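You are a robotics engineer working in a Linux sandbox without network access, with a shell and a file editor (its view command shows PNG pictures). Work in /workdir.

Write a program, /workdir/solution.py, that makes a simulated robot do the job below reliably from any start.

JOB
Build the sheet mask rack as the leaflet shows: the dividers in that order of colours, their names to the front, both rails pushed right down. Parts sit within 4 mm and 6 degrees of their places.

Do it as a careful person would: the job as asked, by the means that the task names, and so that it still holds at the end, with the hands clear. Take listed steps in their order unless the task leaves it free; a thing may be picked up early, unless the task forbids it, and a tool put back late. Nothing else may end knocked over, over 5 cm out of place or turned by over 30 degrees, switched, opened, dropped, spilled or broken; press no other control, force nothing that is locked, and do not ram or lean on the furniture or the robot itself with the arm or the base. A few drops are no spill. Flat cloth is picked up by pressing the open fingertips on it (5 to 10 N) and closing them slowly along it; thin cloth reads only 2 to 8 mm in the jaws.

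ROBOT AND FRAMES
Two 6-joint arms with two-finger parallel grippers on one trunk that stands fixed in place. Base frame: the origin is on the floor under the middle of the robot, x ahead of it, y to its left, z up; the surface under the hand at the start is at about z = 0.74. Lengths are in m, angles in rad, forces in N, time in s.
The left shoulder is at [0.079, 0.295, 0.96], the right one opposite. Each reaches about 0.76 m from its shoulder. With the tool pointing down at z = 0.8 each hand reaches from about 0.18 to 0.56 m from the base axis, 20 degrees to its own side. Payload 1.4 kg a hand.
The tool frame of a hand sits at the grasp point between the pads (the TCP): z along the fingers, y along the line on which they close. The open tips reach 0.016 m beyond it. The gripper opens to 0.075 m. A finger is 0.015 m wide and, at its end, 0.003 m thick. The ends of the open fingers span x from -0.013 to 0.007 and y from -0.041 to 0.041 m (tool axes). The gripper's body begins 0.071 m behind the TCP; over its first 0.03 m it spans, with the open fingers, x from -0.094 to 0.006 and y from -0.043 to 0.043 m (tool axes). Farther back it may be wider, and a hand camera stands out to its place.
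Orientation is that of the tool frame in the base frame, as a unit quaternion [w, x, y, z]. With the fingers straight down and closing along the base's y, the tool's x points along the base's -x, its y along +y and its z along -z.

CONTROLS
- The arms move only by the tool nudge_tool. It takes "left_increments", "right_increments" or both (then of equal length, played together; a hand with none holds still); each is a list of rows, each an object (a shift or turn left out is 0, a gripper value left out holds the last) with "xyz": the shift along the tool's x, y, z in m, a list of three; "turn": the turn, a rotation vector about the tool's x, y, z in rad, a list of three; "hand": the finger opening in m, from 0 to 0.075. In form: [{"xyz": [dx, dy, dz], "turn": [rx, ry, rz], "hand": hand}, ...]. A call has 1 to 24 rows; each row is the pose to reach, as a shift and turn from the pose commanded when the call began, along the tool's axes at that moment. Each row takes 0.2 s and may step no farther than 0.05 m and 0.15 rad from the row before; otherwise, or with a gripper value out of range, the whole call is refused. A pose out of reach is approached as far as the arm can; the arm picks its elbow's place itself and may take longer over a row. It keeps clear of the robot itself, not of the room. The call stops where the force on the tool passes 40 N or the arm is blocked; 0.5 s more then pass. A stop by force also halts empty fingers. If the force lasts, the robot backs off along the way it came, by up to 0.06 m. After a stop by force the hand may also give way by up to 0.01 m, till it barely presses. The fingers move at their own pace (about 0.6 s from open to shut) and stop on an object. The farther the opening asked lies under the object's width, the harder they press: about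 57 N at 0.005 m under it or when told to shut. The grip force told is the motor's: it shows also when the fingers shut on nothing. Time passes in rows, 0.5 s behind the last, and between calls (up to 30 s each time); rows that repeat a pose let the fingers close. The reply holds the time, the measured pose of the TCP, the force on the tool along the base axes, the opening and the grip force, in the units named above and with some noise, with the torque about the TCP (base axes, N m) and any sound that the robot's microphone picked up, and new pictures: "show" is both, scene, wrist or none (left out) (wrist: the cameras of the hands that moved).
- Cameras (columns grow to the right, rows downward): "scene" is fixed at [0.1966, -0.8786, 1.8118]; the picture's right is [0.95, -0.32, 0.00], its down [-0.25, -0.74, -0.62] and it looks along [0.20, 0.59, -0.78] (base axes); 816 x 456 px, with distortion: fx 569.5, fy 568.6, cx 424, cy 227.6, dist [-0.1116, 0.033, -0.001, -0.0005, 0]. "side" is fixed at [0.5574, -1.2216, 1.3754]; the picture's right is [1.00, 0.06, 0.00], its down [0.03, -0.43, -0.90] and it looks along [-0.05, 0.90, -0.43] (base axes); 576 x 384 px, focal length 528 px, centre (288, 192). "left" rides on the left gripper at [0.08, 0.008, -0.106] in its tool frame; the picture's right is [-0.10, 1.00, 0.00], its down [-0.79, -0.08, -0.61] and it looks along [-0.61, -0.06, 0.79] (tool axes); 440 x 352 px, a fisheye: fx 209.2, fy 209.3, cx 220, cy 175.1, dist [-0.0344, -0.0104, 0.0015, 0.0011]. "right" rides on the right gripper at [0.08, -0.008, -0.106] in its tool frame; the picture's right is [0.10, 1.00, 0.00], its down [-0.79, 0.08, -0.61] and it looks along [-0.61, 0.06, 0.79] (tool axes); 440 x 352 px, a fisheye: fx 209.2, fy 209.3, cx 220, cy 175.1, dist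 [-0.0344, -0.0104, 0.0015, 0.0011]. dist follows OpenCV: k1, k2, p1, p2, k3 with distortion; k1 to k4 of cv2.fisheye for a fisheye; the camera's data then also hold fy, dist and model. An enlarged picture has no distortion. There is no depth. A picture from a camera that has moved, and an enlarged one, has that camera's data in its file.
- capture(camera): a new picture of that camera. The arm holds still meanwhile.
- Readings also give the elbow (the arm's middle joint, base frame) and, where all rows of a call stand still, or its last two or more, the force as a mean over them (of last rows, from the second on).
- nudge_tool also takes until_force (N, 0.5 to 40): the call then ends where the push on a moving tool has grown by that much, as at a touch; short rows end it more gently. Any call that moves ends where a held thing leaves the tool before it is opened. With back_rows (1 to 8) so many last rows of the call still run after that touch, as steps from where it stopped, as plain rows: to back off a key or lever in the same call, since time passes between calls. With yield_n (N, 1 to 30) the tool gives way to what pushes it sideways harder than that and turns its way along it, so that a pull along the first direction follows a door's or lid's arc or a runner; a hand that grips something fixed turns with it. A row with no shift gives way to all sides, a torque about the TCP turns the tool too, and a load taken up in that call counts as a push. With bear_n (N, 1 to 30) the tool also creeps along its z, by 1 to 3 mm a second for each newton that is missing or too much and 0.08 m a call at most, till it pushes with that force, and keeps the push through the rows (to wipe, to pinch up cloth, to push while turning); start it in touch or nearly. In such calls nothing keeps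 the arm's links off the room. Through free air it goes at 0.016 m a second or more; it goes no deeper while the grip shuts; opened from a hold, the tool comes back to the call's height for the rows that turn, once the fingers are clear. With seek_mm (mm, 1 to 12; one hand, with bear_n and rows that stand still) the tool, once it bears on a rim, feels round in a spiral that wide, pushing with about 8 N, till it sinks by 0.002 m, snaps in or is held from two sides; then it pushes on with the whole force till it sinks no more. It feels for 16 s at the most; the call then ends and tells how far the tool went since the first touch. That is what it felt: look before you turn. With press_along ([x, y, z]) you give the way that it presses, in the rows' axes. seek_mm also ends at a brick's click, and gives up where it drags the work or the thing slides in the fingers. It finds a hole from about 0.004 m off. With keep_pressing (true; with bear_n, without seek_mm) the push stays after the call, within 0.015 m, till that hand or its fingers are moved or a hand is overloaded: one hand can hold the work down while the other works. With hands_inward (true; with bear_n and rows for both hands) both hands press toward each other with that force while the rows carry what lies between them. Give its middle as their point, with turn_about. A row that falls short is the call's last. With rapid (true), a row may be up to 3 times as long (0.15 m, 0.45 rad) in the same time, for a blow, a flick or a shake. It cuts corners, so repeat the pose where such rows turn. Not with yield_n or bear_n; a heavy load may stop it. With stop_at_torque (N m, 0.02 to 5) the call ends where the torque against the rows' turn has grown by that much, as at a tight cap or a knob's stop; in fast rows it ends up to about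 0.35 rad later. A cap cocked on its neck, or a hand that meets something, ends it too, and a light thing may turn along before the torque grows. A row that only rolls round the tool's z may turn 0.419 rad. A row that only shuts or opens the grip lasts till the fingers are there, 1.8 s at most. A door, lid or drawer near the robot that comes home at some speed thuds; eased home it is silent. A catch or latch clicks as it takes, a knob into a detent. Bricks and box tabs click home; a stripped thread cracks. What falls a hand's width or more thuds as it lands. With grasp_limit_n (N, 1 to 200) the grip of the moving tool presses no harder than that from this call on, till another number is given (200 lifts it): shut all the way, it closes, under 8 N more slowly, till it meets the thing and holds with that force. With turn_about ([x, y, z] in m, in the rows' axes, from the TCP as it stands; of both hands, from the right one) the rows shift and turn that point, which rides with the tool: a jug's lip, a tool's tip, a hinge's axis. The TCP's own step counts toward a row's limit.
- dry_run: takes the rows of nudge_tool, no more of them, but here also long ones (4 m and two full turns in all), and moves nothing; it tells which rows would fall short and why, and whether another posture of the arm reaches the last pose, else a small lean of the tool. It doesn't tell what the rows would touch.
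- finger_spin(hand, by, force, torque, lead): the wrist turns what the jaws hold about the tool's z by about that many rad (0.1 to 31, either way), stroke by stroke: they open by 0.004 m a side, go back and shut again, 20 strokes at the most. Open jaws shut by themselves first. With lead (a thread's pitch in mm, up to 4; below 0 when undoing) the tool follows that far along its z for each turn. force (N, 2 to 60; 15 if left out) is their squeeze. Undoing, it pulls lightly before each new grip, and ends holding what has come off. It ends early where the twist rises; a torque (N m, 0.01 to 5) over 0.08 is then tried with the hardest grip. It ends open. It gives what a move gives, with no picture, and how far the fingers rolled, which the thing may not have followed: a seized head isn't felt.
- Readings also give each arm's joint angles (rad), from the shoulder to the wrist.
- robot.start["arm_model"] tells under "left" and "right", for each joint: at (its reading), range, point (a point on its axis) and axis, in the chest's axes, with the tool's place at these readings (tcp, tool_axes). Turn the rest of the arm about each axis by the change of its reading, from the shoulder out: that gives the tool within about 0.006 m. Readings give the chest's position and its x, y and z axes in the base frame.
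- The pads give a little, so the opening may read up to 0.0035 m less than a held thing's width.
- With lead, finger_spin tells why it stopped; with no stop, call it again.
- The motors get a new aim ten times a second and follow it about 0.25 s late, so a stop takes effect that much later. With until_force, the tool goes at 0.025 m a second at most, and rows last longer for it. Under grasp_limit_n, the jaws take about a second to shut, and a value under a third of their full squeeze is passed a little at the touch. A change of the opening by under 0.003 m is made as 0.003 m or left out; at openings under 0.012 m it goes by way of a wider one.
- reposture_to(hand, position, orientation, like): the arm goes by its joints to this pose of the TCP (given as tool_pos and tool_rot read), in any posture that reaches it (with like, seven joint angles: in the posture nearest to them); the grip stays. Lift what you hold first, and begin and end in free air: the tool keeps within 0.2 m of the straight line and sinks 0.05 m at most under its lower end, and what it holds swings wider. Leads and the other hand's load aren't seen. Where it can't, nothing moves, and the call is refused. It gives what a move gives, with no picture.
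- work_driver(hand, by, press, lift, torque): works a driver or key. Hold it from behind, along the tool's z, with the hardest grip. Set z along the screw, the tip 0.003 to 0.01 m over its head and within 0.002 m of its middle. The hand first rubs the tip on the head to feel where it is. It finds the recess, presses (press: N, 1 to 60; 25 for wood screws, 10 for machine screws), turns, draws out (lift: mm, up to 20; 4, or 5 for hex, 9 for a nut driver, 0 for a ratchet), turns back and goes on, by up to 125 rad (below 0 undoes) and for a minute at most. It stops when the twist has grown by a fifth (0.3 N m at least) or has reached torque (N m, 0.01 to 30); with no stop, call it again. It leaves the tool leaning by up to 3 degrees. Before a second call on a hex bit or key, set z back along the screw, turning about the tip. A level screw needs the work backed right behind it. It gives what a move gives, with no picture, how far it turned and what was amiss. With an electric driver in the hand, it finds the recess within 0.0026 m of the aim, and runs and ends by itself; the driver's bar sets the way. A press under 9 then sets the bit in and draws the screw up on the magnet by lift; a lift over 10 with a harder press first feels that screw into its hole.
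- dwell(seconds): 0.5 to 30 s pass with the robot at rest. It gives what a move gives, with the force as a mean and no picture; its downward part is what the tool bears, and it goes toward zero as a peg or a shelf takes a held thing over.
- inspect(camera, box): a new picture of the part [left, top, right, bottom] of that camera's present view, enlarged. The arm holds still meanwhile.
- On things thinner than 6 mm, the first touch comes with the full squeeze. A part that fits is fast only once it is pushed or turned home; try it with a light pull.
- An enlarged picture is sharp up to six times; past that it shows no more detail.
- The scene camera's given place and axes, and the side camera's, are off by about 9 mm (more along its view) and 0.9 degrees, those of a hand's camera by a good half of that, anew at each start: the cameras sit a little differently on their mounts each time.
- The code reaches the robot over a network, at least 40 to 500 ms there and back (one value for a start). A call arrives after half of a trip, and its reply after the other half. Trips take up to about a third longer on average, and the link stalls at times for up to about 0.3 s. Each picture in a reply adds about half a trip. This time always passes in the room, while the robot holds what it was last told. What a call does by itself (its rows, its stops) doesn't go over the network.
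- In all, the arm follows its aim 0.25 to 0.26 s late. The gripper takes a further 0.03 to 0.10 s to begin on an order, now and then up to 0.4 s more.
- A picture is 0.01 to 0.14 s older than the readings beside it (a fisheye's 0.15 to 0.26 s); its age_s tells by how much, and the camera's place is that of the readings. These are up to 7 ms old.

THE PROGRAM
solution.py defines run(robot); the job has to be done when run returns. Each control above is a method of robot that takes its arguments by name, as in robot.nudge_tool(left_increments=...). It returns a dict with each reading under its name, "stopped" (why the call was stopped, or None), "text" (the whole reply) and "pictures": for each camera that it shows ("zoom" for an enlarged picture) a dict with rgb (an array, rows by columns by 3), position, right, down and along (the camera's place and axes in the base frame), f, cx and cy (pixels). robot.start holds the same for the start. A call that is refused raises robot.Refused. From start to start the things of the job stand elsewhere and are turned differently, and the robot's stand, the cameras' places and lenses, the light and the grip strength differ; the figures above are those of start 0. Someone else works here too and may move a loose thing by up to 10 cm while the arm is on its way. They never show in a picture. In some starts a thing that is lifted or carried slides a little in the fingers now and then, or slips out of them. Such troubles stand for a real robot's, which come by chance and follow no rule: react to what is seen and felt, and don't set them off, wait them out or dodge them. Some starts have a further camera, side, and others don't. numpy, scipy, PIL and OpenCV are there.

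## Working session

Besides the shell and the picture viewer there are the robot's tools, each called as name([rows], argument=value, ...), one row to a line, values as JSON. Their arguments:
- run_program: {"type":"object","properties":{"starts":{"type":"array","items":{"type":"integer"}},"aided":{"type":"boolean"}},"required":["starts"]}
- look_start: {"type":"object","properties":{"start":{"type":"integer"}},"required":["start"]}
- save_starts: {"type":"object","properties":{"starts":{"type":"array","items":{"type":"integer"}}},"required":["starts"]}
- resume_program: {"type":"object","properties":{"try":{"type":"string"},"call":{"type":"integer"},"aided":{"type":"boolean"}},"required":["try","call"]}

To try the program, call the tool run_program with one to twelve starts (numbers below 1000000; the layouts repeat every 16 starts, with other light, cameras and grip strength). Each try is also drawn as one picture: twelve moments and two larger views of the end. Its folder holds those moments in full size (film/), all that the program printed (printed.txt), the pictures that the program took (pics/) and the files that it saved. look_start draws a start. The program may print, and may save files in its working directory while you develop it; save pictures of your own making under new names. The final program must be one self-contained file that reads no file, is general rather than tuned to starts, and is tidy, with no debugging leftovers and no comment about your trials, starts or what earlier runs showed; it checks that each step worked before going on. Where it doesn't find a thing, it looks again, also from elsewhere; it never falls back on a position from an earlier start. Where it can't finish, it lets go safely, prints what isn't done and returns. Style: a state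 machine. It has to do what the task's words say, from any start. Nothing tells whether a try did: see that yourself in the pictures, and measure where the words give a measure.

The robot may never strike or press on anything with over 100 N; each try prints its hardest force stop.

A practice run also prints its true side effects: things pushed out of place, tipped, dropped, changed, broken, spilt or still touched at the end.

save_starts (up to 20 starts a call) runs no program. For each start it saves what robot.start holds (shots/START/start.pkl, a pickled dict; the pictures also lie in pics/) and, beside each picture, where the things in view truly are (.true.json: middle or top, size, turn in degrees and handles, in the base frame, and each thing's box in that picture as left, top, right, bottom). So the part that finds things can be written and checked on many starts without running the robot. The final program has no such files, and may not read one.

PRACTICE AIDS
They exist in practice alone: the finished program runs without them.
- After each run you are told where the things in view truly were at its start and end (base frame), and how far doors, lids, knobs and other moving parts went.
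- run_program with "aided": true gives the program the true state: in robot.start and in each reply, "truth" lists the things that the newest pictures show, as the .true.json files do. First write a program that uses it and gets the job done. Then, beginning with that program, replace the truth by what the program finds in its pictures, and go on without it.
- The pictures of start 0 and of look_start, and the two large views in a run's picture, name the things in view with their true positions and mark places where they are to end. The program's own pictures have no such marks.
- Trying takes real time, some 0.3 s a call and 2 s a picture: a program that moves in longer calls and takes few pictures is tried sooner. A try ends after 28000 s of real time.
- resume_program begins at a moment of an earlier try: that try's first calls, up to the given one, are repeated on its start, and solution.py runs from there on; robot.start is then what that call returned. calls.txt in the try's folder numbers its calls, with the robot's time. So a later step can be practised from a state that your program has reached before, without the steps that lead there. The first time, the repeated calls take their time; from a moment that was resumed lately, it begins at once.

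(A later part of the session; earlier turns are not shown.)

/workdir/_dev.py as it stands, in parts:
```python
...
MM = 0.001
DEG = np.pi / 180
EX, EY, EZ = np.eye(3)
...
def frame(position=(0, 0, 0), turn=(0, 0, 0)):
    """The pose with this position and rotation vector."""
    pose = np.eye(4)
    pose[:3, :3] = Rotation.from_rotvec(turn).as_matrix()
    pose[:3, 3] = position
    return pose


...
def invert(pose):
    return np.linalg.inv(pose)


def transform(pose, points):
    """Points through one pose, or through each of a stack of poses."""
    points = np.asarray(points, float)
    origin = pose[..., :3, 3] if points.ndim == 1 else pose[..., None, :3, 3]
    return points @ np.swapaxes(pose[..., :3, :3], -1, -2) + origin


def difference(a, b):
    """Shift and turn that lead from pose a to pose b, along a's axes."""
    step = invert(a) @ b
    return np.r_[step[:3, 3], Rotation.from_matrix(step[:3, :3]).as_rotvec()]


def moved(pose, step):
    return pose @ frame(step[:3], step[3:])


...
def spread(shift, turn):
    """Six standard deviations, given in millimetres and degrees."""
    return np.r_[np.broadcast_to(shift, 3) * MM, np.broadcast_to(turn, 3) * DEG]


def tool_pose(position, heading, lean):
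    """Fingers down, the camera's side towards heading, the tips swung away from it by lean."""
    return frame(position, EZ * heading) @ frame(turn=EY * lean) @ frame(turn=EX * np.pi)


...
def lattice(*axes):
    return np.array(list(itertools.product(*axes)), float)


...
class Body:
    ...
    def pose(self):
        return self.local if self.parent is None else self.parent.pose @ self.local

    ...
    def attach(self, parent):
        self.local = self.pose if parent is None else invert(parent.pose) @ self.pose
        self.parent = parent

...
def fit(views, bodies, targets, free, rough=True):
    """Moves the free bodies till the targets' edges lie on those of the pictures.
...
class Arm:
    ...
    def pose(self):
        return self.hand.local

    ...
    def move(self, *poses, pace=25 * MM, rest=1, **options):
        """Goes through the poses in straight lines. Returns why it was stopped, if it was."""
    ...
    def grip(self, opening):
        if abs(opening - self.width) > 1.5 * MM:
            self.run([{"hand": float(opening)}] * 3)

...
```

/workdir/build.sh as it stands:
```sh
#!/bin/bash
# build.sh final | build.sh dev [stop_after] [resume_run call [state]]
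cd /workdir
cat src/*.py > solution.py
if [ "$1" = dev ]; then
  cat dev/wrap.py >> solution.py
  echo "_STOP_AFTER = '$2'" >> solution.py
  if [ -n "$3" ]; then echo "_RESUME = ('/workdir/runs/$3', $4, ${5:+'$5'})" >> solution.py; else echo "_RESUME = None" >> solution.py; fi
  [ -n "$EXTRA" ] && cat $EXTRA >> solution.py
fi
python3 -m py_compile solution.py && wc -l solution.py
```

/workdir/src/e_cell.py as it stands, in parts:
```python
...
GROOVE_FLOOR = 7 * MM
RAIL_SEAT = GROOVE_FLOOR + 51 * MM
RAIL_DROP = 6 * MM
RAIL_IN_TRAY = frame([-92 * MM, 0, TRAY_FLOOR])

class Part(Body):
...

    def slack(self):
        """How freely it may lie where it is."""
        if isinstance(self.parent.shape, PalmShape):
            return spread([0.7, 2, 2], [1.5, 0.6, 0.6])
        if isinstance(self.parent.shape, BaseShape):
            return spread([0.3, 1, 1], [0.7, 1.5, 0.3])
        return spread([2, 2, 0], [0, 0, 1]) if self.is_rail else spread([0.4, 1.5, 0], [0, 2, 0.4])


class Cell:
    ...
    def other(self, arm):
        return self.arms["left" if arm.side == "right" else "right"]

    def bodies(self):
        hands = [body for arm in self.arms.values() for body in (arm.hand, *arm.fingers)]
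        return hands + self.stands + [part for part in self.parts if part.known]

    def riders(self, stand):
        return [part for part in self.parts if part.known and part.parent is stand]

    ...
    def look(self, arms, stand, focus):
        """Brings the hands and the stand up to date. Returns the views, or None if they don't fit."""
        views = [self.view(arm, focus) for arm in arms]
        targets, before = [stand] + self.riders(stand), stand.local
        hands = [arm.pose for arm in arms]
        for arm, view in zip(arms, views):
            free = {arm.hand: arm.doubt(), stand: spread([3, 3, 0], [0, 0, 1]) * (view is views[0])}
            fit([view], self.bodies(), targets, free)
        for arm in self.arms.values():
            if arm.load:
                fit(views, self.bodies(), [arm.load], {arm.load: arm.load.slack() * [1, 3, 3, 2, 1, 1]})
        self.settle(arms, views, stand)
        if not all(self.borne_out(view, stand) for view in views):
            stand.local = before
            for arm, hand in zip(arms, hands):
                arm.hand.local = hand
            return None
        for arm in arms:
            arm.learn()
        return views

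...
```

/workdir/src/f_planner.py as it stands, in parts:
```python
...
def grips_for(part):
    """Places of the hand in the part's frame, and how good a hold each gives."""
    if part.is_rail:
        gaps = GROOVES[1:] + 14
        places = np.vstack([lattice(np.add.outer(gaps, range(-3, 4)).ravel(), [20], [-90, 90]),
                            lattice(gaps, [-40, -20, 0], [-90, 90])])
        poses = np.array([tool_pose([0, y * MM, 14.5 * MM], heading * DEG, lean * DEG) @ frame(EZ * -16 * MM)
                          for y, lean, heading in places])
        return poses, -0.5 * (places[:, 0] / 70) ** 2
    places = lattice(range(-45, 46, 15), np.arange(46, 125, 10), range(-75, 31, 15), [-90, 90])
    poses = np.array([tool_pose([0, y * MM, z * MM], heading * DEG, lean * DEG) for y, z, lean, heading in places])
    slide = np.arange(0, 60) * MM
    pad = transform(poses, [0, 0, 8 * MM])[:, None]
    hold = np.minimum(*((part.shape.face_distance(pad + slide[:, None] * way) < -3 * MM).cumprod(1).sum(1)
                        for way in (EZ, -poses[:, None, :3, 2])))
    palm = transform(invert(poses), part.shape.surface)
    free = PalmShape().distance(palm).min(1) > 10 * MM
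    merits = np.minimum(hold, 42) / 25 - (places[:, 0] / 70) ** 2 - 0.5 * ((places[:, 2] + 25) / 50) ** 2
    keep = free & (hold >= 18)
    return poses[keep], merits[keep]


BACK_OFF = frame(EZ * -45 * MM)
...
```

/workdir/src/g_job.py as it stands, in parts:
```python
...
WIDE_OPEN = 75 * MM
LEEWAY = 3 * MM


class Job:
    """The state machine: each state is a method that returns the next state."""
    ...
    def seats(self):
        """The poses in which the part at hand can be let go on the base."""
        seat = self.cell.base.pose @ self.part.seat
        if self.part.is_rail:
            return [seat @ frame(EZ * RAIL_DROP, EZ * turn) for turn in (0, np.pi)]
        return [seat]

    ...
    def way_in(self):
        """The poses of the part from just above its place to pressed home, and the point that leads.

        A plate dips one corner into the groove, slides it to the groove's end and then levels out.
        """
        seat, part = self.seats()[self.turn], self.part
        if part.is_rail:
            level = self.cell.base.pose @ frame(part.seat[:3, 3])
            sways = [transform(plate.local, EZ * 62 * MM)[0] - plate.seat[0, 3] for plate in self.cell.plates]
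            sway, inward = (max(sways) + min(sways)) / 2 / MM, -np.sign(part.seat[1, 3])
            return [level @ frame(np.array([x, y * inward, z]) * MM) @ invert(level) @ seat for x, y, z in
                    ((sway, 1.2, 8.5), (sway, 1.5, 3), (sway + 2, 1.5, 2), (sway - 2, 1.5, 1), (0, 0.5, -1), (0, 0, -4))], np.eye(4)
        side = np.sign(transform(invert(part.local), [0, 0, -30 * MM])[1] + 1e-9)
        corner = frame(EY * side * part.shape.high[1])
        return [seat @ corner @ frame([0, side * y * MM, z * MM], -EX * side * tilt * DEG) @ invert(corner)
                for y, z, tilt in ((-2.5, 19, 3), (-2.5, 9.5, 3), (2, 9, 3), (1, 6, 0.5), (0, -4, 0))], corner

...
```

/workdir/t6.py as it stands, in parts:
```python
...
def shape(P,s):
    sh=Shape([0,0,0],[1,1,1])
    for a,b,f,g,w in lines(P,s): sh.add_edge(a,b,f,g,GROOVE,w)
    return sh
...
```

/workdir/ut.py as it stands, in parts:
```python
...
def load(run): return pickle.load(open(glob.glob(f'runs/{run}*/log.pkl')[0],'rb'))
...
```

```bash
cd /workdir && cat dev/wrap.py dry.py rp.py forces.py mont.py; ls runs exp
```

```text
# ======== development only ========
import pickle as _pk, time as _time, traceback as _tb, copy as _copy
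np.set_printoptions(precision=2, suppress=True, linewidth=220)


def _objects(job):
    c = job.cell
    named = {"job": job, "cell": c, "base": c.base}
    for b in [*c.trays.values(), *c.parts]:
        named[b.name] = b
    for a in c.arms.values():
        named.update({a.side + " arm": a, a.hand.name: a.hand, a.camera.name: a.camera,
                      a.side + " f0": a.fingers[0], a.side + " f1": a.fingers[1]})
    return named


def _snapshot(job):
    named = _objects(job); ids = {id(o): n for n, o in named.items()}
    def enc(v):
        if id(v) in ids: return ("@ref", ids[id(v)])
        if isinstance(v, Counter): return ("@counter", [(enc(k), x) for k, x in v.items()])
        if isinstance(v, list): return [enc(x) for x in v]
        if isinstance(v, set): return ("@set", [enc(x) for x in v])
        if isinstance(v, dict): return ("@dict", [(enc(k), enc(x)) for k, x in v.items()])
        if isinstance(v, View) or callable(v): return None
        return _copy.deepcopy(v)
    skip = {"robot", "shape", "kinematics", "lens", "seat", "wide", "narrow", "depth", "waiting", "Refused"}
    return {n: {k: enc(v) for k, v in vars(o).items() if k not in skip and not callable(v)} for n, o in named.items()}


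def _restore(job, snap):
    named = _objects(job)
    def dec(v):
        if isinstance(v, tuple) and len(v) == 2 and isinstance(v[0], str):
            if v[0] == "@ref": return named[v[1]]
            if v[0] == "@counter": return Counter({dec(k): x for k, x in v[1]})
            if v[0] == "@set": return {dec(x) for x in v[1]}
            if v[0] == "@dict": return {dec(k): dec(x) for k, x in v[1]}
        if isinstance(v, list): return [dec(x) for x in v]
        return _copy.deepcopy(v)
    for n, d in snap.items():
        for k, v in d.items():
            if not callable(getattr(named[n], k, None)): setattr(named[n], k, dec(v))


def _strip(reply):
    r = dict(reply)
    if r.get("pictures"):
        r["pictures"] = {k: {a: b for a, b in p.items() if a != "rgb"} for k, p in r["pictures"].items()}
    return r


class _Recorder:
    def __init__(s, robot):
        s.real, s.start, s.Refused = robot, robot.start, robot.Refused
        s.log = {"start": _strip(robot.start), "calls": {}, "snaps": []}
        s.n, s.truth, s.t = 0, {}, 0
        s.note(robot.start)

    def note(s, r):
        t = r.get("truth")
        if t:
            s.truth = t
        s.t = r.get("t", s.t)

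    def __getattr__(s, name):
        def call(**kw):
            r = getattr(s.real, name)(**kw)
            s.n += 1
            s.log["calls"][s.n] = (name, kw, _strip(r))
            s.note(r)
            far = [k for k in r if "out of reach" in k or "clear of" in k]
            if r["stopped"] or far or r.get("heard"):
                print("   call", s.n, "STOP" if r["stopped"] else "", (r["stopped"] or "")[:80], far and (far, r[far[0]]) or "", r.get("heard", ""))
            return r
        return call


def _draw(view, bodies, targets, s=2, gain=1.3):
    im = cv2.resize(np.clip(view.rgb[:, :, ::-1] * gain, 0, 255).astype(np.uint8), None, fx=s, fy=s, interpolation=cv2.INTER_CUBIC)
    for t in targets:
        tr = Traces(view, t, bodies)
        if not len(tr.weight): continue
        o, st = tr.search(8); ok = agreement(o, st, np.zeros(len(o)), 1.0).max(1) / 0.25
        for p, k, g in zip(tr.pixels, tr.kind, ok):
            c = (0, 255, 0) if g > .6 else (0, 255, 255) if g > .3 else (0, 0, 255)
            if k == SEAM: c = (255, 255, 0) if g > .5 else (255, 0, 255)
            cv2.circle(im, tuple(np.round(((p + .5) * s - .5) * 16).astype(int)), 12, c, -1, cv2.LINE_AA, 4)
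    return im


def _desc(g):
    return 'y%+.0f z%.0f h%+d l%+.0f' % (g[1, 3] * 1e3, g[2, 3] * 1e3, np.sign(g[1, 0]), np.degrees(np.arcsin(-g[2, 0])))


def _instrument(job, rec):
    """Snapshots and one line of print for every state and look."""
    cell = job.cell
    def wrap_state(name):
        inner = getattr(job, name)
        def state(*a, **k):
            rec.log["snaps"].append((rec.n, name, (), _snapshot(job)))
            if name == "next_part" and _STOP_AFTER and job.part and job.part.name.startswith(_STOP_AFTER):
                return None
            held = job.part and isinstance(getattr(job.part.parent, "shape", None), PalmShape)
            print("%3d t%.0f cpu%.0f %s %s %s %s" % (rec.n, rec.t, _time.process_time(), name.upper(), job.part.name if job.part else "", job.arm.side if job.arm else "",
                  _desc(invert(job.part.local)) if held else _desc(job.grasp) if name == "pick" else ""), flush=True)
            return inner(*a, **k)
        state.__name__ = name
        setattr(job, name, state)
    for name in _STATES:
        if hasattr(job, name): wrap_state(name)
    def wrap_look(name):
        inner = getattr(cell, name)
        def look(*a, **k):
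            names = {id(o): n for n, o in _objects(job).items()}
            enc = lambda v: [enc(x) for x in v] if isinstance(v, list) else ("@ref", names[id(v)]) if id(v) in names else v
            rec.log["snaps"].append((rec.n, "cell." + name, ([enc(x) for x in a], k), _snapshot(job)))
            before = {b: b.pose for b in [cell.base, *cell.trays.values(), *(x.hand for x in cell.arms.values())]}
            loads = {x.load: x.load.local for x in cell.arms.values() if x.load}
            views, view = [], cell.view
            def spy(*b, **c):
                views.append(view(*b, **c)); return views[-1]
            cell.view = spy
            try: result = inner(*a, **k)
            finally: del cell.view
            msg = "      %d %s %s" % (rec.n, name, "ok" if result else "-" if name == "take_stock" else "FAIL")
            for b, p in before.items():
                d = difference(p, b.pose)
                if np.abs(d).max() > 1e-6: msg += " %s %.1f/%.1f" % (b.name.replace("left ", "L").replace("right ", "R"), np.linalg.norm(d[:3]) / MM, np.linalg.norm(d[3:]) / DEG)
            for b, p in loads.items():
                d = difference(p, b.local); msg += " load %.1f/%.1f" % (np.linalg.norm(d[:3]) / MM, np.linalg.norm(d[3:]) / DEG)
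            if name != "calibrate":
                targets = [b for b in cell.bodies() if not isinstance(b.shape, GRIPPER)]
                for v in views[-2 if name == "look" else -1:]:
                    stand = [x for x in a if isinstance(x, Body)]
                    if stand: msg += " [%s %.0f %.2f]" % (v.camera.name[0], *support([v], cell.bodies(), stand + cell.riders(stand[0])))
                    for b in loads: msg += " (%.0f %.2f)" % support([v], cell.bodies(), [b])
            if job.part and job.part.known and name == "look" and a[1] is cell.base:
                msg += " off " + str(difference(cell.base.pose @ job.part.seat, job.part.pose) / spread(1, 1))
            print(msg, flush=True)
            return result
        setattr(cell, name, look)
    for name in _LOOKS:
        if hasattr(cell, name): wrap_look(name)


_STATES = ("survey next_part plan pick carry hand_over approach align insert release press inspect_rack search draw_nearer recover "
           "give_up final_check put_back retrieve finish").split()
_LOOKS = "calibrate locate take_stock look look_at_load find_part".split()


def run(robot):
    rec = _Recorder(robot)
    if _RESUME:
        old = _pk.load(open(_RESUME[0] + "/log.pkl", "rb"))
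        rec.start = old["start"]; rec.log["start"] = old["start"]; rec.n = _RESUME[1]
        for k, p in rec.start["pictures"].items():
            if k in ("left", "right"): p["rgb"] = np.zeros((352, 440, 3), np.uint8)
    job = Job(rec)
    _instrument(job, rec)
    import sys as _sys
    out, _sys.stdout = _sys.stdout, open("trace.txt", "w")
    try:
        if _RESUME:
            n, name, _, snap = [s for s in old["snaps"] if s[0] == _RESUME[1] and not s[1].startswith("cell.")][0]
            _restore(job, snap)
            job.survey = getattr(job, _RESUME[2] if len(_RESUME) > 2 else name)
        job.run()
    except Exception:
        print(_tb.format_exc())
    finally:
        rec.log["snaps"].append((rec.n, "end", (), _snapshot(job)))
        _pk.dump(rec.log, open("log.pkl", "wb"))
        _sys.stdout.close(); _sys.stdout = out
        import re as _re
        lines = open("trace.txt").read().splitlines()
        for l in [l for l in lines if not _re.match(r"\s*\d+ (t\d|\w+ (ok|-))", l)][-14:]: print(l[:170])
"""runs the job on a perfect, blind stand-in robot: tests the planning only. python3 dry.py starts..."""
import glob,sys,time
_s=''.join(open(f).read() for f in sorted(glob.glob('/workdir/src/*.py')))+open('/workdir/dev/wrap.py').read()
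open('/workdir/_dev.py','w').write(_s+"\n_STOP_AFTER=''\n_RESUME=None\n")
import _dev
from _dev import *
import kin
class Fake:
    class Refused(Exception): pass
    def __init__(s,n):
        s.start=kin.start(n);s.r={k:v for k,v in s.start.items() if k!='pictures'};s.r['stopped']=None;s.minimum=(1,'')
    def nudge_tool(s,**k):
        for side in('left','right'):
            rows=k.get(side+'_increments')
            if not rows: continue
            assert len(rows)<=24
            arm=s.job.cell.arms[side];P=arm.read;last=np.zeros(6)
            for r in rows:
                st=np.r_[r.get('xyz',[0,0,0]),r.get('turn',[0,0,0])]
                d=difference(moved(P,last),moved(P,st));assert np.linalg.norm(d[:3])<.05 and np.linalg.norm(d[3:])<.15,d
                last=st
                reach=arm.kinematics.inverse(moved(P,st)[None])[1][0]
                if reach<0: print('   !! out of reach',side,reach)
                if 'hand' in r: s.r[side+'_grip_width']=max(r['hand'],0 if s.job.part is None or s.empty() else 2*s.job.part.shape.high[0]-.0006)
            P=moved(P,last);q=Rotation.from_matrix(P[:3,:3]).as_quat()
            s.r[side+'_tool_pos']=P[:3,3].tolist();s.r[side+'_tool_rot']=[q[3],*q[:3]]
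            s.r['t']+=.2*len(rows)+.7
            if k.get('until_force') and arm.load:
                seat=s.job.seats()[0][2,3];low=(P@arm.load.local)[2,3]
                if low<seat: s.r[side+'_tool_pos'][2]+=seat-low
        return dict(s.r)
    def empty(s): return False
def truth_into(c,n):
    T=kin.truth(n)
    def pl(t,z): return frame([*t['centre'][:2],z],EZ*np.radians(t['yaw']+90))
    P={'base':pl(T['grooved base'],TABLE)}
    for sd,k,x in (('left','olive divider',60),('right','aloe divider',15)):
        P[sd+' tray']=pl(T[k],TABLE)@frame(EX*-x*MM)
    def locate(arm,stand,pinned=False):
        if stand not in c.stands: stand.local=P[stand.name];c.stands.append(stand)
        return True
    def take_stock(arm):
        r=c.rails[arm.side]
        if r.known: return
        r.parent=c.trays[arm.side];r.local=RAIL_IN_TRAY;r.known=True
        for p,(sd,x) in zip(c.plates,(('right',105),('left',60),('right',60),('left',15),('right',-30),('left',105),('right',15))):
            if sd==arm.side: p.parent=c.trays[sd];p.local=frame([x*MM,0,TRAY_FLOOR]);p.known=True
    c.locate=locate;c.take_stock=take_stock;c.calibrate=lambda a:True;c.look=lambda *a,**k:[1];c.look_at_load=lambda *a,**k:True
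if __name__=='__main__':
    _dev._LOOKS=[]
    for n in map(int,sys.argv[1:]):
        print('=== start',n);f=Fake(n);rec=_dev._Recorder(f);job=f.job=Job(rec);truth_into(job.cell,n);_dev._instrument(job,rec)
        exec(open('/workdir/dry_extra.py').read())
        job.run()
"""offline replay of looks. python3 rp.py RUN call... -> v/a.png with overlays of the re-run looks that contain those calls"""
import glob,sys,time,pickle,os
_s=''.join(open(f).read() for f in sorted(glob.glob('/workdir/src/*.py')))+open('/workdir/dev/wrap.py').read()
open('/workdir/_dev.py','w').write(_s+"\n_STOP_AFTER=''\n_RESUME=None\n")
import _dev
from _dev import *
from mont import mont
def rundir(r): return glob.glob(f'/workdir/runs/{r}*')[0]
class Replay:
    class Refused(Exception): pass
    def __init__(s,run):
        s.dir=rundir(run);s.log=pickle.load(open(s.dir+'/log.pkl','rb'));s.start=s.log['start'];s.n=0
        for k in('left','right'): s.start['pictures'][k]['rgb']=np.zeros((352,440,3),np.uint8)
        s.job=Job(s);s.cell=s.job.cell
        keys=[(n,k) for n,(_,_,r) in sorted(s.log['calls'].items()) for k in sorted(r.get('pictures') or {})]
        files=sorted(glob.glob(s.dir+'/pics/*.png'),key=lambda f:(int(os.path.basename(f).split('_')[0]),f))
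        s.files=dict(zip(keys,files[len(files)-len(keys):]))
    def reply(s,n):
        name,kw,r=s.log['calls'][n];r=dict(r)
        if r.get('pictures'):
            r['pictures']={k:dict(p,rgb=cv2.imread(s.files[n,k])[:,:,::-1].copy()) for k,p in r['pictures'].items()}
        return r
    def __getattr__(s,name):
        def call(**kw):
            s.n+=1;assert s.log['calls'][s.n][0]==name,(s.n,name,s.log['calls'][s.n][0]);return s.reply(s.n)
        return call
    def at(s,n,looks=None):
        """the last snapshot taken before call n"""
        c=[x for x in s.log['snaps'] if x[0]<n and (looks is None or x[1].startswith('cell.')==looks)][-1]
        _dev._restore(s.job,c[3]);s.n=c[0];return c
    def relook(s,n):
        c=s.at(n,True);O=_dev._objects(s.job)
        dec=lambda v:[dec(x) for x in v] if isinstance(v,list) else O[v[1]] if isinstance(v,tuple) and v[0]=='@ref' else v
        a,k=c[2];views=[];view=s.cell.view
        def spy(*b,**c): views.append(view(*b,**c));return views[-1]
        s.cell.view=spy
        try: res=getattr(s.cell,c[1][5:])(*[dec(x) for x in a],**k)
        finally: del s.cell.view
        return c[1],res,views
    def overlay(s,v,**k):
        B=s.cell.bodies();return _dev._draw(v,B,[b for b in B if not isinstance(b.shape,PalmShape) and not (isinstance(b.shape,FingerShape) and b.parent is not v.camera.parent)],**k)
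if __name__=='__main__':
    R=Replay(sys.argv[1]);ims=[]
    for n in map(int,sys.argv[2:]):
        name,res,views=R.relook(n);print(n,name,bool(res))
        ims+=[R.overlay(v) for v in views]
    mont(ims,'/workdir/v/a.png',2 if len(ims)<5 else 3,760 if len(ims)<5 else 600)
import pickle,sys,glob,numpy as np
L=pickle.load(open(glob.glob(f'runs/{sys.argv[1]}*')[0]+'/log.pkl','rb'))
for n in range(int(sys.argv[2]),int(sys.argv[3])+1):
    if n not in L['calls']: continue
    name,kw,r=L['calls'][n]
    if name!='nudge_tool': continue
    s='left' if 'left_increments' in kw else 'right';rows=kw[s+'_increments']
    print(n,s[0],'t',r['t'],len(rows),'rows last',np.round(np.array(rows[-1].get('xyz',[0,0,0]))*1e3,1),np.round(np.degrees(rows[-1].get('turn',[0,0,0])),1),rows[-1].get('hand',''),{k:v for k,v in kw.items() if 'incre' not in k},'p',r[s+'_tool_pos'],'F',r[s+'_force'],'T',r[s+'_wrist_torque'],'w',r[s+'_grip_width'],'STOP' if r['stopped'] else '')
import sys,cv2,numpy as np
def mont(ims,out,cols=3,h=560):
    ims=[cv2.imread(i) if isinstance(i,str) else i for i in ims]
    ims=[cv2.resize(i,None,fx=h/i.shape[0],fy=h/i.shape[0],interpolation=cv2.INTER_CUBIC if h>i.shape[0] else cv2.INTER_AREA) for i in ims]
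    rows=[np.hstack(ims[i:i+cols]) for i in range(0,len(ims),cols)]
    W=max(r.shape[1] for r in rows)
    cv2.imwrite(out,np.vstack([np.pad(r,((0,0),(0,W-r.shape[1]),(0,0))) for r in rows]))
if __name__=='__main__':
    import glob
    d=sys.argv[1];cols=int(sys.argv[2]);h=int(sys.argv[3])
    mont([glob.glob(f'{d}/pics/{n}*.png')[0] for n in sys.argv[4:]],'v/a.png',cols,h)
exp:
e1.py
e2.py
e3.py
e4.py
e5.py
e6.py
lib0.py
x1.py
x2.py

runs:
002_start0
003_start0
004_start0
005_start0
006_start1
006_start10
006_start11
006_start2
006_start3
006_start4
006_start5
006_start9
007_start17
007_start22
007_start28
007_start35
007_start47
007_start56
008_start0
009_start0
010_start0
011_start0
012_start0
013_start0
013_start1
013_start5
014_start0
```

View /workdir/start0/pics/000_scene.png

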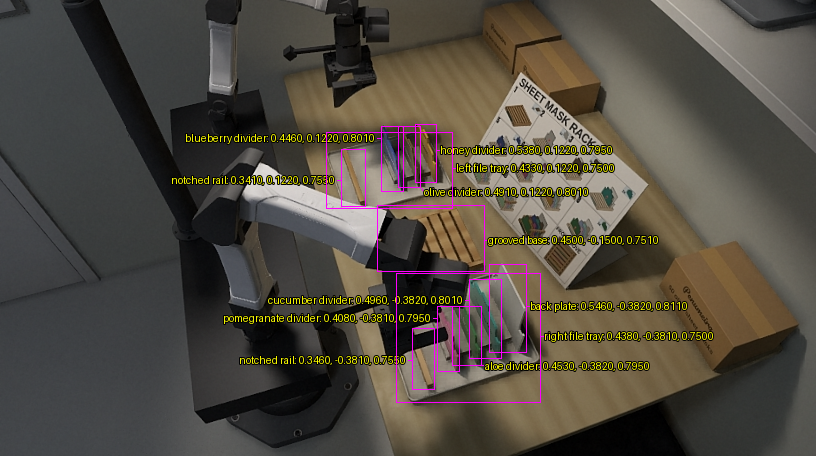

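```bash
cd /workdir && ls runs/014_start0 runs/014_start0/film && cat runs/014_start0/trace.txt | cut -c1-200 && cat exp/x2.py
```

```text
runs/014_start0:
calls.txt
film
film.png
log.pkl
pics
printed.txt
solution.py
trace.txt

runs/014_start0/film:
00_0s.png
01_23s.png
02_45s.png
03_74s.png
04_96s.png
05_129s.png
06_172s.png
07_221s.png
08_280s.png
09_355s.png
10_452s.png
11_550s.png
265 t477 cpu1 NEXT_PART  right 
265 t477 cpu1 PLAN left rail right 
265 t477 cpu2 PICK left rail right y-44 z30 h-1 l+20
      270 look ok Ltray 1.9/0.2 Rhand 3.1/0.1 [r 217 0.92]
      272 look ok Ltray 0.3/0.1 Rhand 0.2/0.1 [r 212 0.92]
      274 look ok Ltray 1.5/0.1 Rhand 2.8/0.6 [r 198 0.92]
278 t503 cpu3 CARRY left rail right y-44 z30 h-1 l+20
278 t503 cpu4 APPROACH left rail right y-44 z30 h-1 l+20
281 t516 cpu5 ALIGN left rail right y-44 z30 h-1 l+20
      283 look ok base 2.1/0.2 Rhand 2.8/0.3 Lhand 3.9/0.3 load 3.1/0.7 [l 379 0.96] (109 0.94) [r 552 0.94] (53 0.87) off [  26.99    4.66   42.54    0.69    0.78 -179.97]
      287 look ok base 0.5/0.2 Rhand 1.6/0.6 Lhand 1.0/0.6 load 0.8/0.3 [l 401 0.88] (113 0.92) [r 411 0.89] (57 0.88) off [ -0.3   -4.12  15.91  -0.22  -0.3  179.9 ]
      291 look ok base 0.2/0.0 Rhand 0.8/0.2 Lhand 0.3/0.2 load 0.0/0.1 [l 402 0.88] (113 0.91) [r 404 0.90] (57 0.87) off [ -0.07  -4.03  14.81   0.1    0.06 179.94]
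      295 look ok base 0.1/0.0 Rhand 0.8/0.1 Lhand 0.1/0.1 load 0.2/0.0 [l 403 0.89] (114 0.92) [r 404 0.90] (57 0.87) off [   0.23   -3.83   14.93   -0.11   -0.17 -179.7 ]
      299 look ok base 0.2/0.1 Rhand 0.9/0.2 Lhand 0.3/0.1 load 0.1/0.0 [l 403 0.90] (114 0.91) [r 407 0.89] (57 0.87) off [   0.19   -4.56   14.98    0.03   -0.14 -179.81]
      303 look ok base 0.1/0.1 Rhand 0.4/0.2 Lhand 0.2/0.1 load 0.2/0.0 [l 399 0.89] (116 0.92) [r 396 0.89] (58 0.87) off [   0.1    -4.18   15.74    0.27   -0.55 -179.84]
305 t548 cpu15 INSERT left rail right y-42 z28 h-1 l+20
   call 306 STOP stopped in row 4 (right hand): the force on the tool changed by as much as was a  
      308 look ok base 0.2/0.0 Rhand 0.7/0.2 Lhand 0.1/0.0 load 0.1/0.1 [l 401 0.89] (114 0.92) [r 391 0.89] (58 0.88) off [   0.48   -4.34   15.54    0.25   -0.93 -179.68]

def _exp(self):
    cell, part, arm = self.cell, self.part, self.arm
    for bias in ((0, 0), (1, 0), (-1, 0), (1.5, 0), (-1.5, 0), (2.2, 0), (-2.2, 0), (0, 2), (0, -2), (0, 3.5), (0,-3.5)):
        arm.move(shifted(arm.pose, EZ * max(0, cell.base.pose[2, 3] + 0.030 - part.pose[2, 3])), pace=5 * MM)
        b = cell.base.pose[:3, :3] @ np.r_[bias, 0] * MM
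        for _ in range(3):
            ways, lead = self.way_in()
            arm.home_in(shifted(ways[0], b) @ invert(part.local), spread(.5, .5))
            Cell.look(cell, [cell.other(arm), arm], cell.base, np.vstack([transform(x.pose, x.shape.surface) for x in (cell.base, part)]))
            ways, lead = self.way_in()
            e = difference(ways[0] @ lead, part.pose @ lead) / spread(1, 1)
            if np.abs(e[:2] - bias).max() < .5: break
        st = arm.move(*[shifted(w, b) @ invert(part.local) for w in ways[1:]], pace=2.5 * MM, until_force=10)
        print("bias", bias, "was", e, "->", difference(self.seats()[0], part.pose) / spread(1, 1), "F", arm.force, st and st[:20])
Job.exp = _exp
```

```bash
cd /workdir && python3 rp.py 014 307 && ls runs/014_start0/pics | tail -4
```

```text
307 cell.look True
352_zoom.json
352_zoom.png
353_zoom.json
353_zoom.png
```

View /workdir/v/a.png

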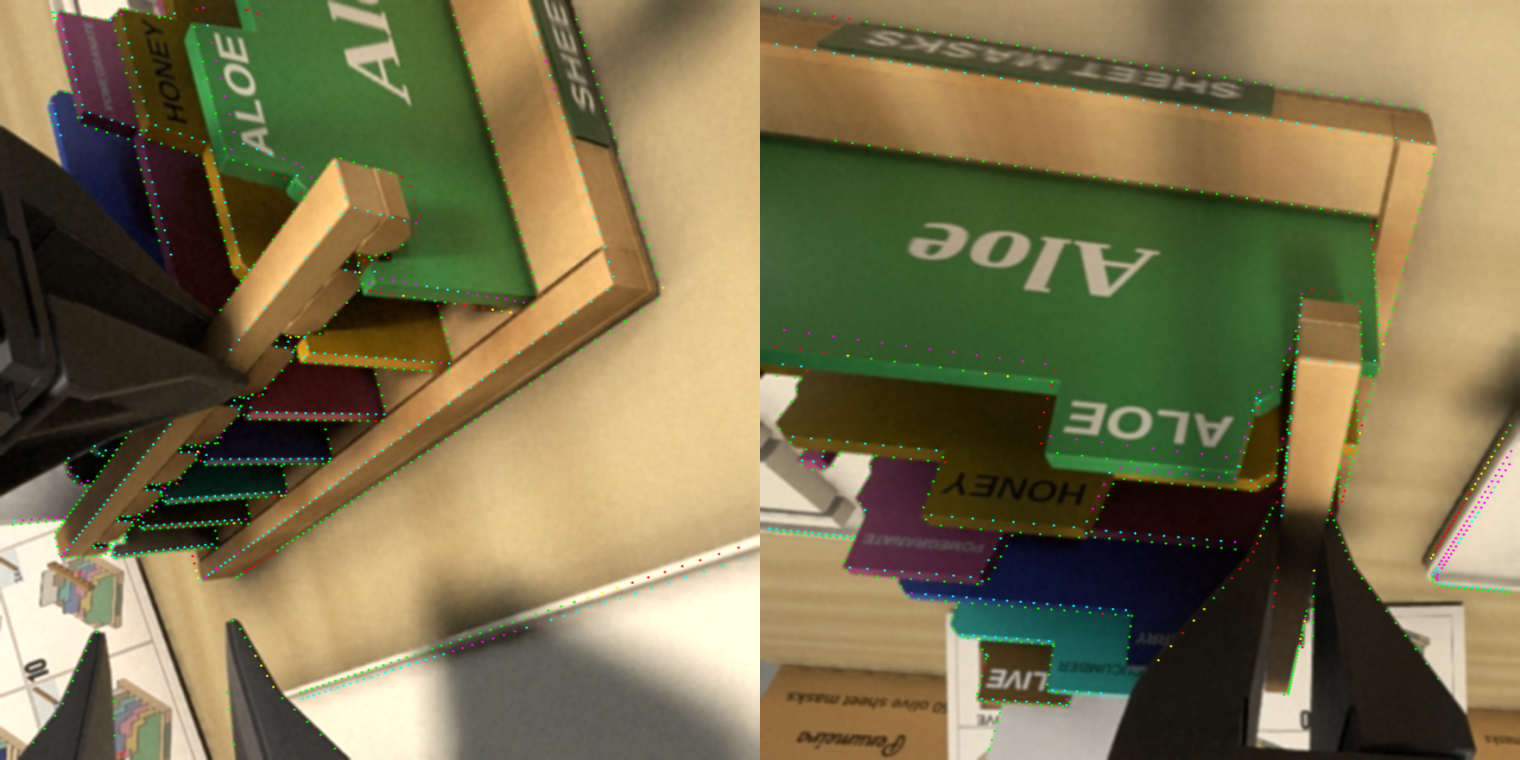

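```bash
cd /workdir && python3 - <<'E'
import re
def sub(f,a,b,n=1):
    s=open(f).read(); assert s.count(a)>=1,(f,a); open(f,'w').write(s.replace(a,b) if n==0 else s.replace(a,b,n))
sub('src/e_cell.py','RAIL_DROP = 6 * MM\n','')
sub('src/e_cell.py','''    def slack(self):''','''    def lowered(self, shift, tilt, turn=0.0):
        """A rail's pose on the base: shifted to the back, outward and up, its top tilted outward."""
        outward = np.sign(self.seat[1, 3])
        pivot = frame(self.seat[:3, 3] + EZ * RAIL_TEETH)
        step = frame(np.multiply(shift, [MM, outward * MM, MM]), -EX * outward * tilt * DEG)
        return pivot @ step @ invert(pivot) @ self.seat @ frame(turn=EZ * turn)

    def reseat(self):
        """Puts a plate back within the play that its groove leaves it."""
        play = spread([0, 1, 0], [0, 3.5, 0])
        self.local = moved(self.seat, np.clip(difference(self.seat, self.local), -play, play))

    def slack(self):''')
sub('src/e_cell.py','RAIL_SEAT = GROOVE_FLOOR + 51 * MM\n','RAIL_SEAT = GROOVE_FLOOR + 51 * MM\nRAIL_TEETH = 11 * MM\n')
sub('src/e_cell.py','''        for arm, view in zip(arms, views):
            free =''','''        plates = [plate for plate in self.riders(stand) if not plate.is_rail]
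        if stand is self.base:
            for plate in plates:
                plate.reseat()
        for arm, view in zip(arms, views):
            free =''')
sub('src/e_cell.py','''        for arm in self.arms.values():
            if arm.load:
                fit(views''','''        for plate in plates:
            fit(views, self.bodies(), [plate], {plate: spread(0, [0, 2.5, 0])})
        for arm in self.arms.values():
            if arm.load:
                fit(views''')
sub('src/f_planner.py','''        places = np.vstack([lattice(np.add.outer(gaps, range(-3, 4)).ravel(), [20], [-90, 90]),
                            lattice(gaps, [-40, -20, 0], [-90, 90])])
        poses = np.array([tool_pose([0, y * MM, 14.5 * MM], heading * DEG, lean * DEG) @ frame(EZ * -16 * MM)
                          for y, lean, heading in places])
        return poses, -0.5 * (places[:, 0] / 70) ** 2''','''        places = lattice(gaps, [-40, -20, 0, 20], [-90, 90])
        poses = np.array([tool_pose([0, y * MM, 14.5 * MM], heading * DEG, lean * DEG) @ frame([-1 * MM, 0, -16 * MM])
                          for y, lean, heading in places])
        return poses, -0.5 * (places[:, 0] / 70) ** 2 - 0.3 * ((places[:, 1] - 20) / 40) ** 2''')
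sub('src/g_job.py','''        seat = self.cell.base.pose @ self.part.seat
        if self.part.is_rail:
            return [seat @ frame(EZ * RAIL_DROP, EZ * turn) for turn in (0, np.pi)]
        return [seat]''','''        base, part = self.cell.base.pose, self.part
        if part.is_rail:
            return [base @ part.lowered([0, 0, 5], RAIL_TILT, turn) for turn in (0, np.pi)]
        return [base @ part.seat]''')
sub('src/g_job.py','LEEWAY = 3 * MM\n','LEEWAY = 3 * MM\nRAIL_TILT = 8\n')
s=open('src/g_job.py').read()
a=s.index("            level = self.cell.base.pose @ frame(part.seat[:3, 3])");b=s.index("        side = np.sign(transform(invert(part.local)")
s=s[:a]+'''            shifts = (0, 3, 22), (0, 3, 16), (2, 3, 15), (-2, 3, 14), (0, 2, 7), (0, -2, 6), (0, -0.5, 2)
            return [self.cell.base.pose @ part.lowered(shift, RAIL_TILT, self.turn * np.pi) for shift in shifts], np.eye(4)
'''+s[b:]
open('src/g_job.py','w').write(s)
E
cat > exp/x3.py <<'E'

def _exp(self):
    for a in self.cell.arms.values(): a.calibrated = True
    self.part = None
    return self.next_part
Job.exp = _exp
def _rep(self, tag):
    c = self.cell; p = self.part
    d = invert(c.base.pose) @ p.pose
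    ends = transform(d, [[0, -90 * MM, 11 * MM], [0, 90 * MM, 11 * MM]]); ends = ends[np.argsort(ends[:, 0])]
    print(tag, "x %.1f" % (ends[:, 0].mean() / MM), "out", (np.abs(ends[:, 1]) / MM - 66.5), "z", (ends[:, 2] - RAIL_SEAT - 11 * MM) / MM, "tilt %.1f" % np.degrees(d[1, 2] * np.sign(d[1, 3])), "F", self.arm.force,
          "lean", np.array([difference(q.seat, q.local)[4] / DEG for q in c.plates]).round(1), "y", np.array([q.local[1, 3] / MM for q in c.plates]).round(1))
def _insert(self):
    cell, part, arm = self.cell, self.part, self.arm
    _rep(self, "hover")
    st = arm.move(*(self.way_in()[0][1:] @ invert(part.local)), pace=2.5 * MM, until_force=10)
    self.look([cell.other(arm), arm], cell.base)
    _rep(self, "in")
    part.attach(cell.base); arm.load = None
    arm.grip(part.narrow)
    arm.move(arm.pose @ BACK_OFF, pace=10 * MM)
    fit([cell.view(cell.other(arm), transform(part.pose, part.shape.surface * 1.2))], cell.bodies(), [part], {part: spread([2, 2, 4], [2, 5, 1])})
    self.look([cell.other(arm), arm], cell.base)
    _rep(self, "released")
    arm.grip(0)
    out = np.sign(part.seat[1, 3])
    def at(z): return cell.base.pose @ frame([-14 * MM, part.seat[1, 3] + out * 1 * MM, RAIL_SEAT + 23 * MM + z * MM], -EX * out * 5 * DEG) @ tool_pose([0, 0, 0], np.pi, 14 * DEG) @ frame(EZ * -16 * MM)
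    arm.move(at(25), at(12), pace=10 * MM, rest=3)
    self.look([cell.other(arm), arm], cell.base)
    arm.move(at(12), rest=3)
    for z in (0, -8, -16, -24):
        st = arm.move(at(z), pace=2.5 * MM, rest=3)
        print("pressed to", z, "tip at", transform(invert(at(0)), arm.pose[:3, 3]) / MM, st)
        fit([cell.view(cell.other(arm), transform(part.pose, part.shape.surface * 1.2))], cell.bodies(), [part], {part: spread([2, 2, 4], [2, 5, 1])})
        _rep(self, "press")
    arm.move(at(30), pace=8 * MM)
    self.look([cell.other(arm), arm], cell.base)
    _rep(self, "done")
    return None
Job.insert = _insert
E
EXTRA=exp/x3.py ./build.sh dev zz 013_start0 265 exp
```

```text
1706 solution.py
```

resume_program(try="013_start0", call=265, aided=true)

```text
start 0: the program ran to its end; ended at 560 s after 50 calls; force stops 1, the hardest at 42 N; side effects: none; picture: runs/015_start0/film.png
truly, at the start (base frame, m): grooved base middle [0.45, -0.15, 0.751], turned -90.0 degrees; back plate middle [0.546, -0.382, 0.811], turned -90.0 degrees; olive divider middle [0.491, 0.122, 0.801], turned -90.0 degrees; cucumber divider middle [0.496, -0.382, 0.801], turned -90.0 degrees; blueberry divider middle [0.446, 0.122, 0.801], turned -90.0 degrees; pomegranate divider middle [0.408, -0.381, 0.795], turned -90.0 degrees; honey divider middle [0.538, 0.122, 0.795], turned -90.0 degrees; aloe divider middle [0.453, -0.382, 0.795], turned -90.0 degrees; notched rail middle [0.341, 0.122, 0.755], turned 0.0 degrees; notched rail middle [0.346, -0.381, 0.755], turned 0.0 degrees; left file tray middle [0.433, 0.122, 0.75], turned -90.0 degrees; right file tray middle [0.438, -0.381, 0.75], turned -90.0 degrees
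truly, at the end (base frame, m): grooved base middle [0.45, -0.15, 0.751], turned -90.0 degrees; back plate middle [0.534, -0.151, 0.814], turned -90.0 degrees; olive divider middle [0.506, -0.151, 0.804], turned -90.0 degrees; cucumber divider middle [0.478, -0.151, 0.804], turned -90.0 degrees; blueberry divider middle [0.45, -0.151, 0.804], turned -90.0 degrees; pomegranate divider middle [0.422, -0.151, 0.798], turned -90.0 degrees; honey divider middle [0.394, -0.151, 0.798], turned -90.0 degrees; aloe divider middle [0.366, -0.151, 0.798], turned -90.0 degrees; notched rail middle [0.45, -0.085, 0.809], turned -90.0 degrees; notched rail middle [0.346, -0.381, 0.755], turned 0.0 degrees; left file tray middle [0.433, 0.122, 0.75], turned -90.0 degrees; right file tray middle [0.438, -0.381, 0.75], turned -90.0 degrees; rack leaflet middle [0.756, -0.131, 0.873], turned -78.0 degrees
hover x 0.2 out [2.5  2.23] z [21.22 20.94] tilt 8.0 F [ 0.  -0.5  0.6] lean [4.4 0.4 3.9 0.5 0.7 0.4 0.1] y [-0.9 -0.6 -0.7  0.5 -0.   0.4  0.1]
in x 0.5 out [-0.37 -0.34] z [2.44 3.29] tilt 7.8 F [ 1.  -0.1  1. ] lean [ 0.5  0.8  0.3  0.   0.4  0.4 -0. ] y [-1.7 -0.4 -0.4 -0.2  0.2  0.3 -0.2]
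released x 1.2 out [-0.38 -1.1 ] z [-0.21 -0.43] tilt 2.0 F [-0.1 -0.1 -0.7] lean [ 0.6  0.7  0.2 -0.   0.4  0.1 -0.1] y [-1.3 -0.5 -0.4 -0.1 -0.2  0.6  0.5]
pressed to 0 tip at [-0.39  0.24 -2.3 ] None
press x 3.4 out [-2.04 -1.73] z [-2.97 -2.04] tilt 0.2 F [2.  1.  6.4] lean [0.4 0.9 0.5 0.3 0.7 0.3 0.1] y [-1.  -0.3 -0.5 -0.1 -0.2  0.1  0.1]
pressed to -8 tip at [-0.58 -0.66  0.3 ] None
press x 4.9 out [-2.28 -1.84] z [-3.52 -2.31] tilt 0.4 F [-0.8  0.2 20.6] lean [0.4 0.9 0.5 0.3 0.7 0.3 0.1] y [-1.  -0.3 -0.5 -0.1 -0.2  0.1  0.1]
pressed to -16 tip at [ 3.32 -1.4   7.37] None
press x 6.6 out [-2.2  -1.88] z [-3.73 -2.59] tilt 0.7 F [-1.9 -0.7 35.6] lean [0.4 0.9 0.5 0.3 0.7 0.3 0.1] y [-1.  -0.3 -0.5 -0.1 -0.2  0.1  0.1]
   call 311 STOP stopped in row 4 (right hand): the force on the tool passed its limit at 42 N (t  
pressed to -24 tip at [-2.07 -1.85  0.05] stopped in row 4 (right hand): the force on the tool passed its limit at 42 N (the readings are from after the stop); the comman
press x 6.1 out [-3.52 -2.45] z [-3.85 -2.64] tilt 0.2 F [-0.7  0.  14.8] lean [0.4 0.9 0.5 0.3 0.7 0.3 0.1] y [-1.  -0.3 -0.5 -0.1 -0.2  0.1  0.1]
done x 6.1 out [-2.91 -3.01] z [-3.06 -3.31] tilt 0.1 F [ 0.2  0.1 -0.3] lean [ 1.   1.   0.6  0.5  0.7  0.3 -0.1] y [-1.2 -0.3 -0.3 -0.  -0.2 -0.1 -0.2]
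```

```bash
cd /workdir && python3 - <<'E'
import pickle
L=pickle.load(open('runs/015_start0/log.pkl','rb'))
for n,(name,kw,r) in sorted(L['calls'].items()):
    t=r.get('truth')
    if n>=290: print(n,name,r.get('heard',''),[ {k:v for k,v in x.items() if k in('middle','centre','turn','size')} for x in (t if isinstance(t,list) else []) if 'rail' in str(x.get('name'))][:2] if t else '')
print(str(t)[:600])
E
python3 rp.py 015 298 315; cat runs/015_start0/calls.txt | tail -28 | cut -c1-150
```

```text
290 inspect  [{'centre': [0.449, -0.081, 0.831], 'size': [0.012, 0.194, 0.023]}, {'centre': [0.346, -0.381, 0.755], 'size': [0.012, 0.194, 0.023]}]
291 inspect  [{'centre': [0.449, -0.081, 0.831], 'size': [0.012, 0.194, 0.023]}, {'centre': [0.346, -0.381, 0.755], 'size': [0.012, 0.194, 0.023]}]
292 nudge_tool  [{'centre': [0.45, -0.084, 0.813], 'size': [0.012, 0.194, 0.023]}, {'centre': [0.346, -0.381, 0.755], 'size': [0.012, 0.194, 0.023]}]
293 inspect  [{'centre': [0.45, -0.084, 0.813], 'size': [0.012, 0.194, 0.023]}, {'centre': [0.346, -0.381, 0.755], 'size': [0.012, 0.194, 0.023]}]
294 inspect  [{'centre': [0.45, -0.084, 0.813], 'size': [0.012, 0.194, 0.023]}, {'centre': [0.346, -0.381, 0.755], 'size': [0.012, 0.194, 0.023]}]
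295 nudge_tool  [{'centre': [0.45, -0.084, 0.812], 'size': [0.012, 0.194, 0.023]}, {'centre': [0.346, -0.381, 0.755], 'size': [0.012, 0.194, 0.023]}]
296 nudge_tool  [{'centre': [0.45, -0.084, 0.809], 'size': [0.012, 0.194, 0.023]}, {'centre': [0.346, -0.381, 0.755], 'size': [0.012, 0.194, 0.023]}]
297 inspect  [{'centre': [0.45, -0.084, 0.809], 'size': [0.012, 0.194, 0.023]}, {'centre': [0.346, -0.381, 0.755], 'size': [0.012, 0.194, 0.023]}]
298 inspect  [{'centre': [0.45, -0.084, 0.809], 'size': [0.012, 0.194, 0.023]}, {'centre': [0.346, -0.381, 0.755], 'size': [0.012, 0.194, 0.023]}]
299 inspect  [{'centre': [0.45, -0.084, 0.809], 'size': [0.012, 0.194, 0.023]}, {'centre': [0.346, -0.381, 0.755], 'size': [0.012, 0.194, 0.023]}]
300 nudge_tool  [{'centre': [0.45, -0.084, 0.809], 'size': [0.012, 0.194, 0.023]}, {'centre': [0.346, -0.381, 0.755], 'size': [0.012, 0.194, 0.023]}]
301 nudge_tool  [{'centre': [0.45, -0.084, 0.809], 'size': [0.012, 0.194, 0.023]}, {'centre': [0.346, -0.381, 0.755], 'size': [0.012, 0.194, 0.023]}]
302 inspect  [{'centre': [0.45, -0.084, 0.809], 'size': [0.012, 0.194, 0.023]}, {'centre': [0.346, -0.381, 0.755], 'size': [0.012, 0.194, 0.023]}]
303 inspect  [{'centre': [0.45, -0.084, 0.809], 'size': [0.012, 0.194, 0.023]}, {'centre': [0.346, -0.381, 0.755], 'size': [0.012, 0.194, 0.023]}]
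304 nudge_tool  [{'centre': [0.45, -0.084, 0.809], 'size': [0.012, 0.194, 0.023]}, {'centre': [0.346, -0.381, 0.755], 'size': [0.012, 0.194, 0.023]}]
305 nudge_tool  [{'centre': [0.45, -0.084, 0.809], 'size': [0.012, 0.194, 0.023]}, {'centre': [0.346, -0.381, 0.755], 'size': [0.012, 0.194, 0.023]}]
306 inspect  [{'centre': [0.45, -0.084, 0.809], 'size': [0.012, 0.194, 0.023]}, {'centre': [0.346, -0.381, 0.755], 'size': [0.012, 0.194, 0.023]}]
307 nudge_tool  [{'centre': [0.451, -0.084, 0.809], 'size': [0.012, 0.194, 0.023]}, {'centre': [0.346, -0.381, 0.755], 'size': [0.012, 0.194, 0.023]}]
308 inspect  [{'centre': [0.451, -0.084, 0.809], 'size': [0.012, 0.194, 0.023]}, {'centre': [0.346, -0.381, 0.755], 'size': [0.012, 0.194, 0.023]}]
309 nudge_tool  [{'centre': [0.453, -0.084, 0.809], 'size': [0.012, 0.194, 0.023]}, {'centre': [0.346, -0.381, 0.755], 'size': [0.012, 0.194, 0.023]}]
310 inspect  [{'centre': [0.453, -0.084, 0.809], 'size': [0.012, 0.194, 0.023]}, {'centre': [0.346, -0.381, 0.755], 'size': [0.012, 0.194, 0.023]}]
311 nudge_tool  [{'centre': [0.452, -0.085, 0.81], 'size': [0.012, 0.194, 0.023]}, {'centre': [0.346, -0.381, 0.755], 'size': [0.012, 0.194, 0.023]}]
312 inspect  [{'centre': [0.452, -0.085, 0.809], 'size': [0.012, 0.194, 0.023]}, {'centre': [0.346, -0.381, 0.755], 'size': [0.012, 0.194, 0.023]}]
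313 nudge_tool  [{'centre': [0.45, -0.085, 0.809], 'size': [0.012, 0.194, 0.023]}, {'centre': [0.346, -0.381, 0.755], 'size': [0.012, 0.194, 0.023]}]
314 inspect  [{'centre': [0.45, -0.085, 0.809], 'size': [0.012, 0.194, 0.023]}, {'centre': [0.346, -0.381, 0.755], 'size': [0.012, 0.194, 0.023]}]
315 inspect  [{'centre': [0.45, -0.085, 0.809], 'size': [0.012, 0.194, 0.023]}, {'centre': [0.346, -0.381, 0.755], 'size': [0.012, 0.194, 0.023]}]
[{'name': 'grooved base', 'centre': [0.45, -0.15, 0.751], 'size': [0.18, 0.208, 0.023], 'yaw': -90.0, 'tilt': 0, 'foot_top_z': [0.74, 0.763]}, {'name': 'back plate', 'centre': [0.534, -0.151, 0.814], 'size': [0.158, 0.004, 0.135], 'yaw': -90.0, 'tilt': 0, 'foot_top_z': [0.747, 0.882]}, {'name': 'olive divider', 'centre': [0.506, -0.151, 0.804], 'size': [0.158, 0.004, 0.115], 'yaw': -90.0, 'tilt': 0, 'foot_top_z': [0.747, 0.862]}, {'name': 'cucumber divider', 'centre': [0.478, -0.151, 0.804], 'size': [0.158, 0.004, 0.115], 'yaw': -90.0, 'tilt': 0, 'foot_top_z': [0.747, 0.862]}, {'name': 'bluebe
298 cell.look True
315 cell.look True
288 522.8 s inspect
289 526.1 s nudge_tool
290 526.2 s inspect
291 526.4 s inspect
292 532.1 s nudge_tool
293 532.2 s inspect
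294 532.4 s inspect
295 535.9 s nudge_tool
296 537.7 s nudge_tool
297 537.9 s inspect
298 538.1 s inspect
299 538.3 s inspect
300 542.2 s nudge_tool
301 544.2 s nudge_tool
302 544.3 s inspect
303 544.5 s inspect
304 548.3 s nudge_tool
305 550.5 s nudge_tool
306 550.6 s inspect
307 552.9 s nudge_tool
308 553.1 s inspect
309 555.8 s nudge_tool
310 555.9 s inspect
311 557.2 s nudge_tool
312 557.4 s inspect
313 559.1 s nudge_tool
314 559.2 s inspect
315 559.4 s inspect
```

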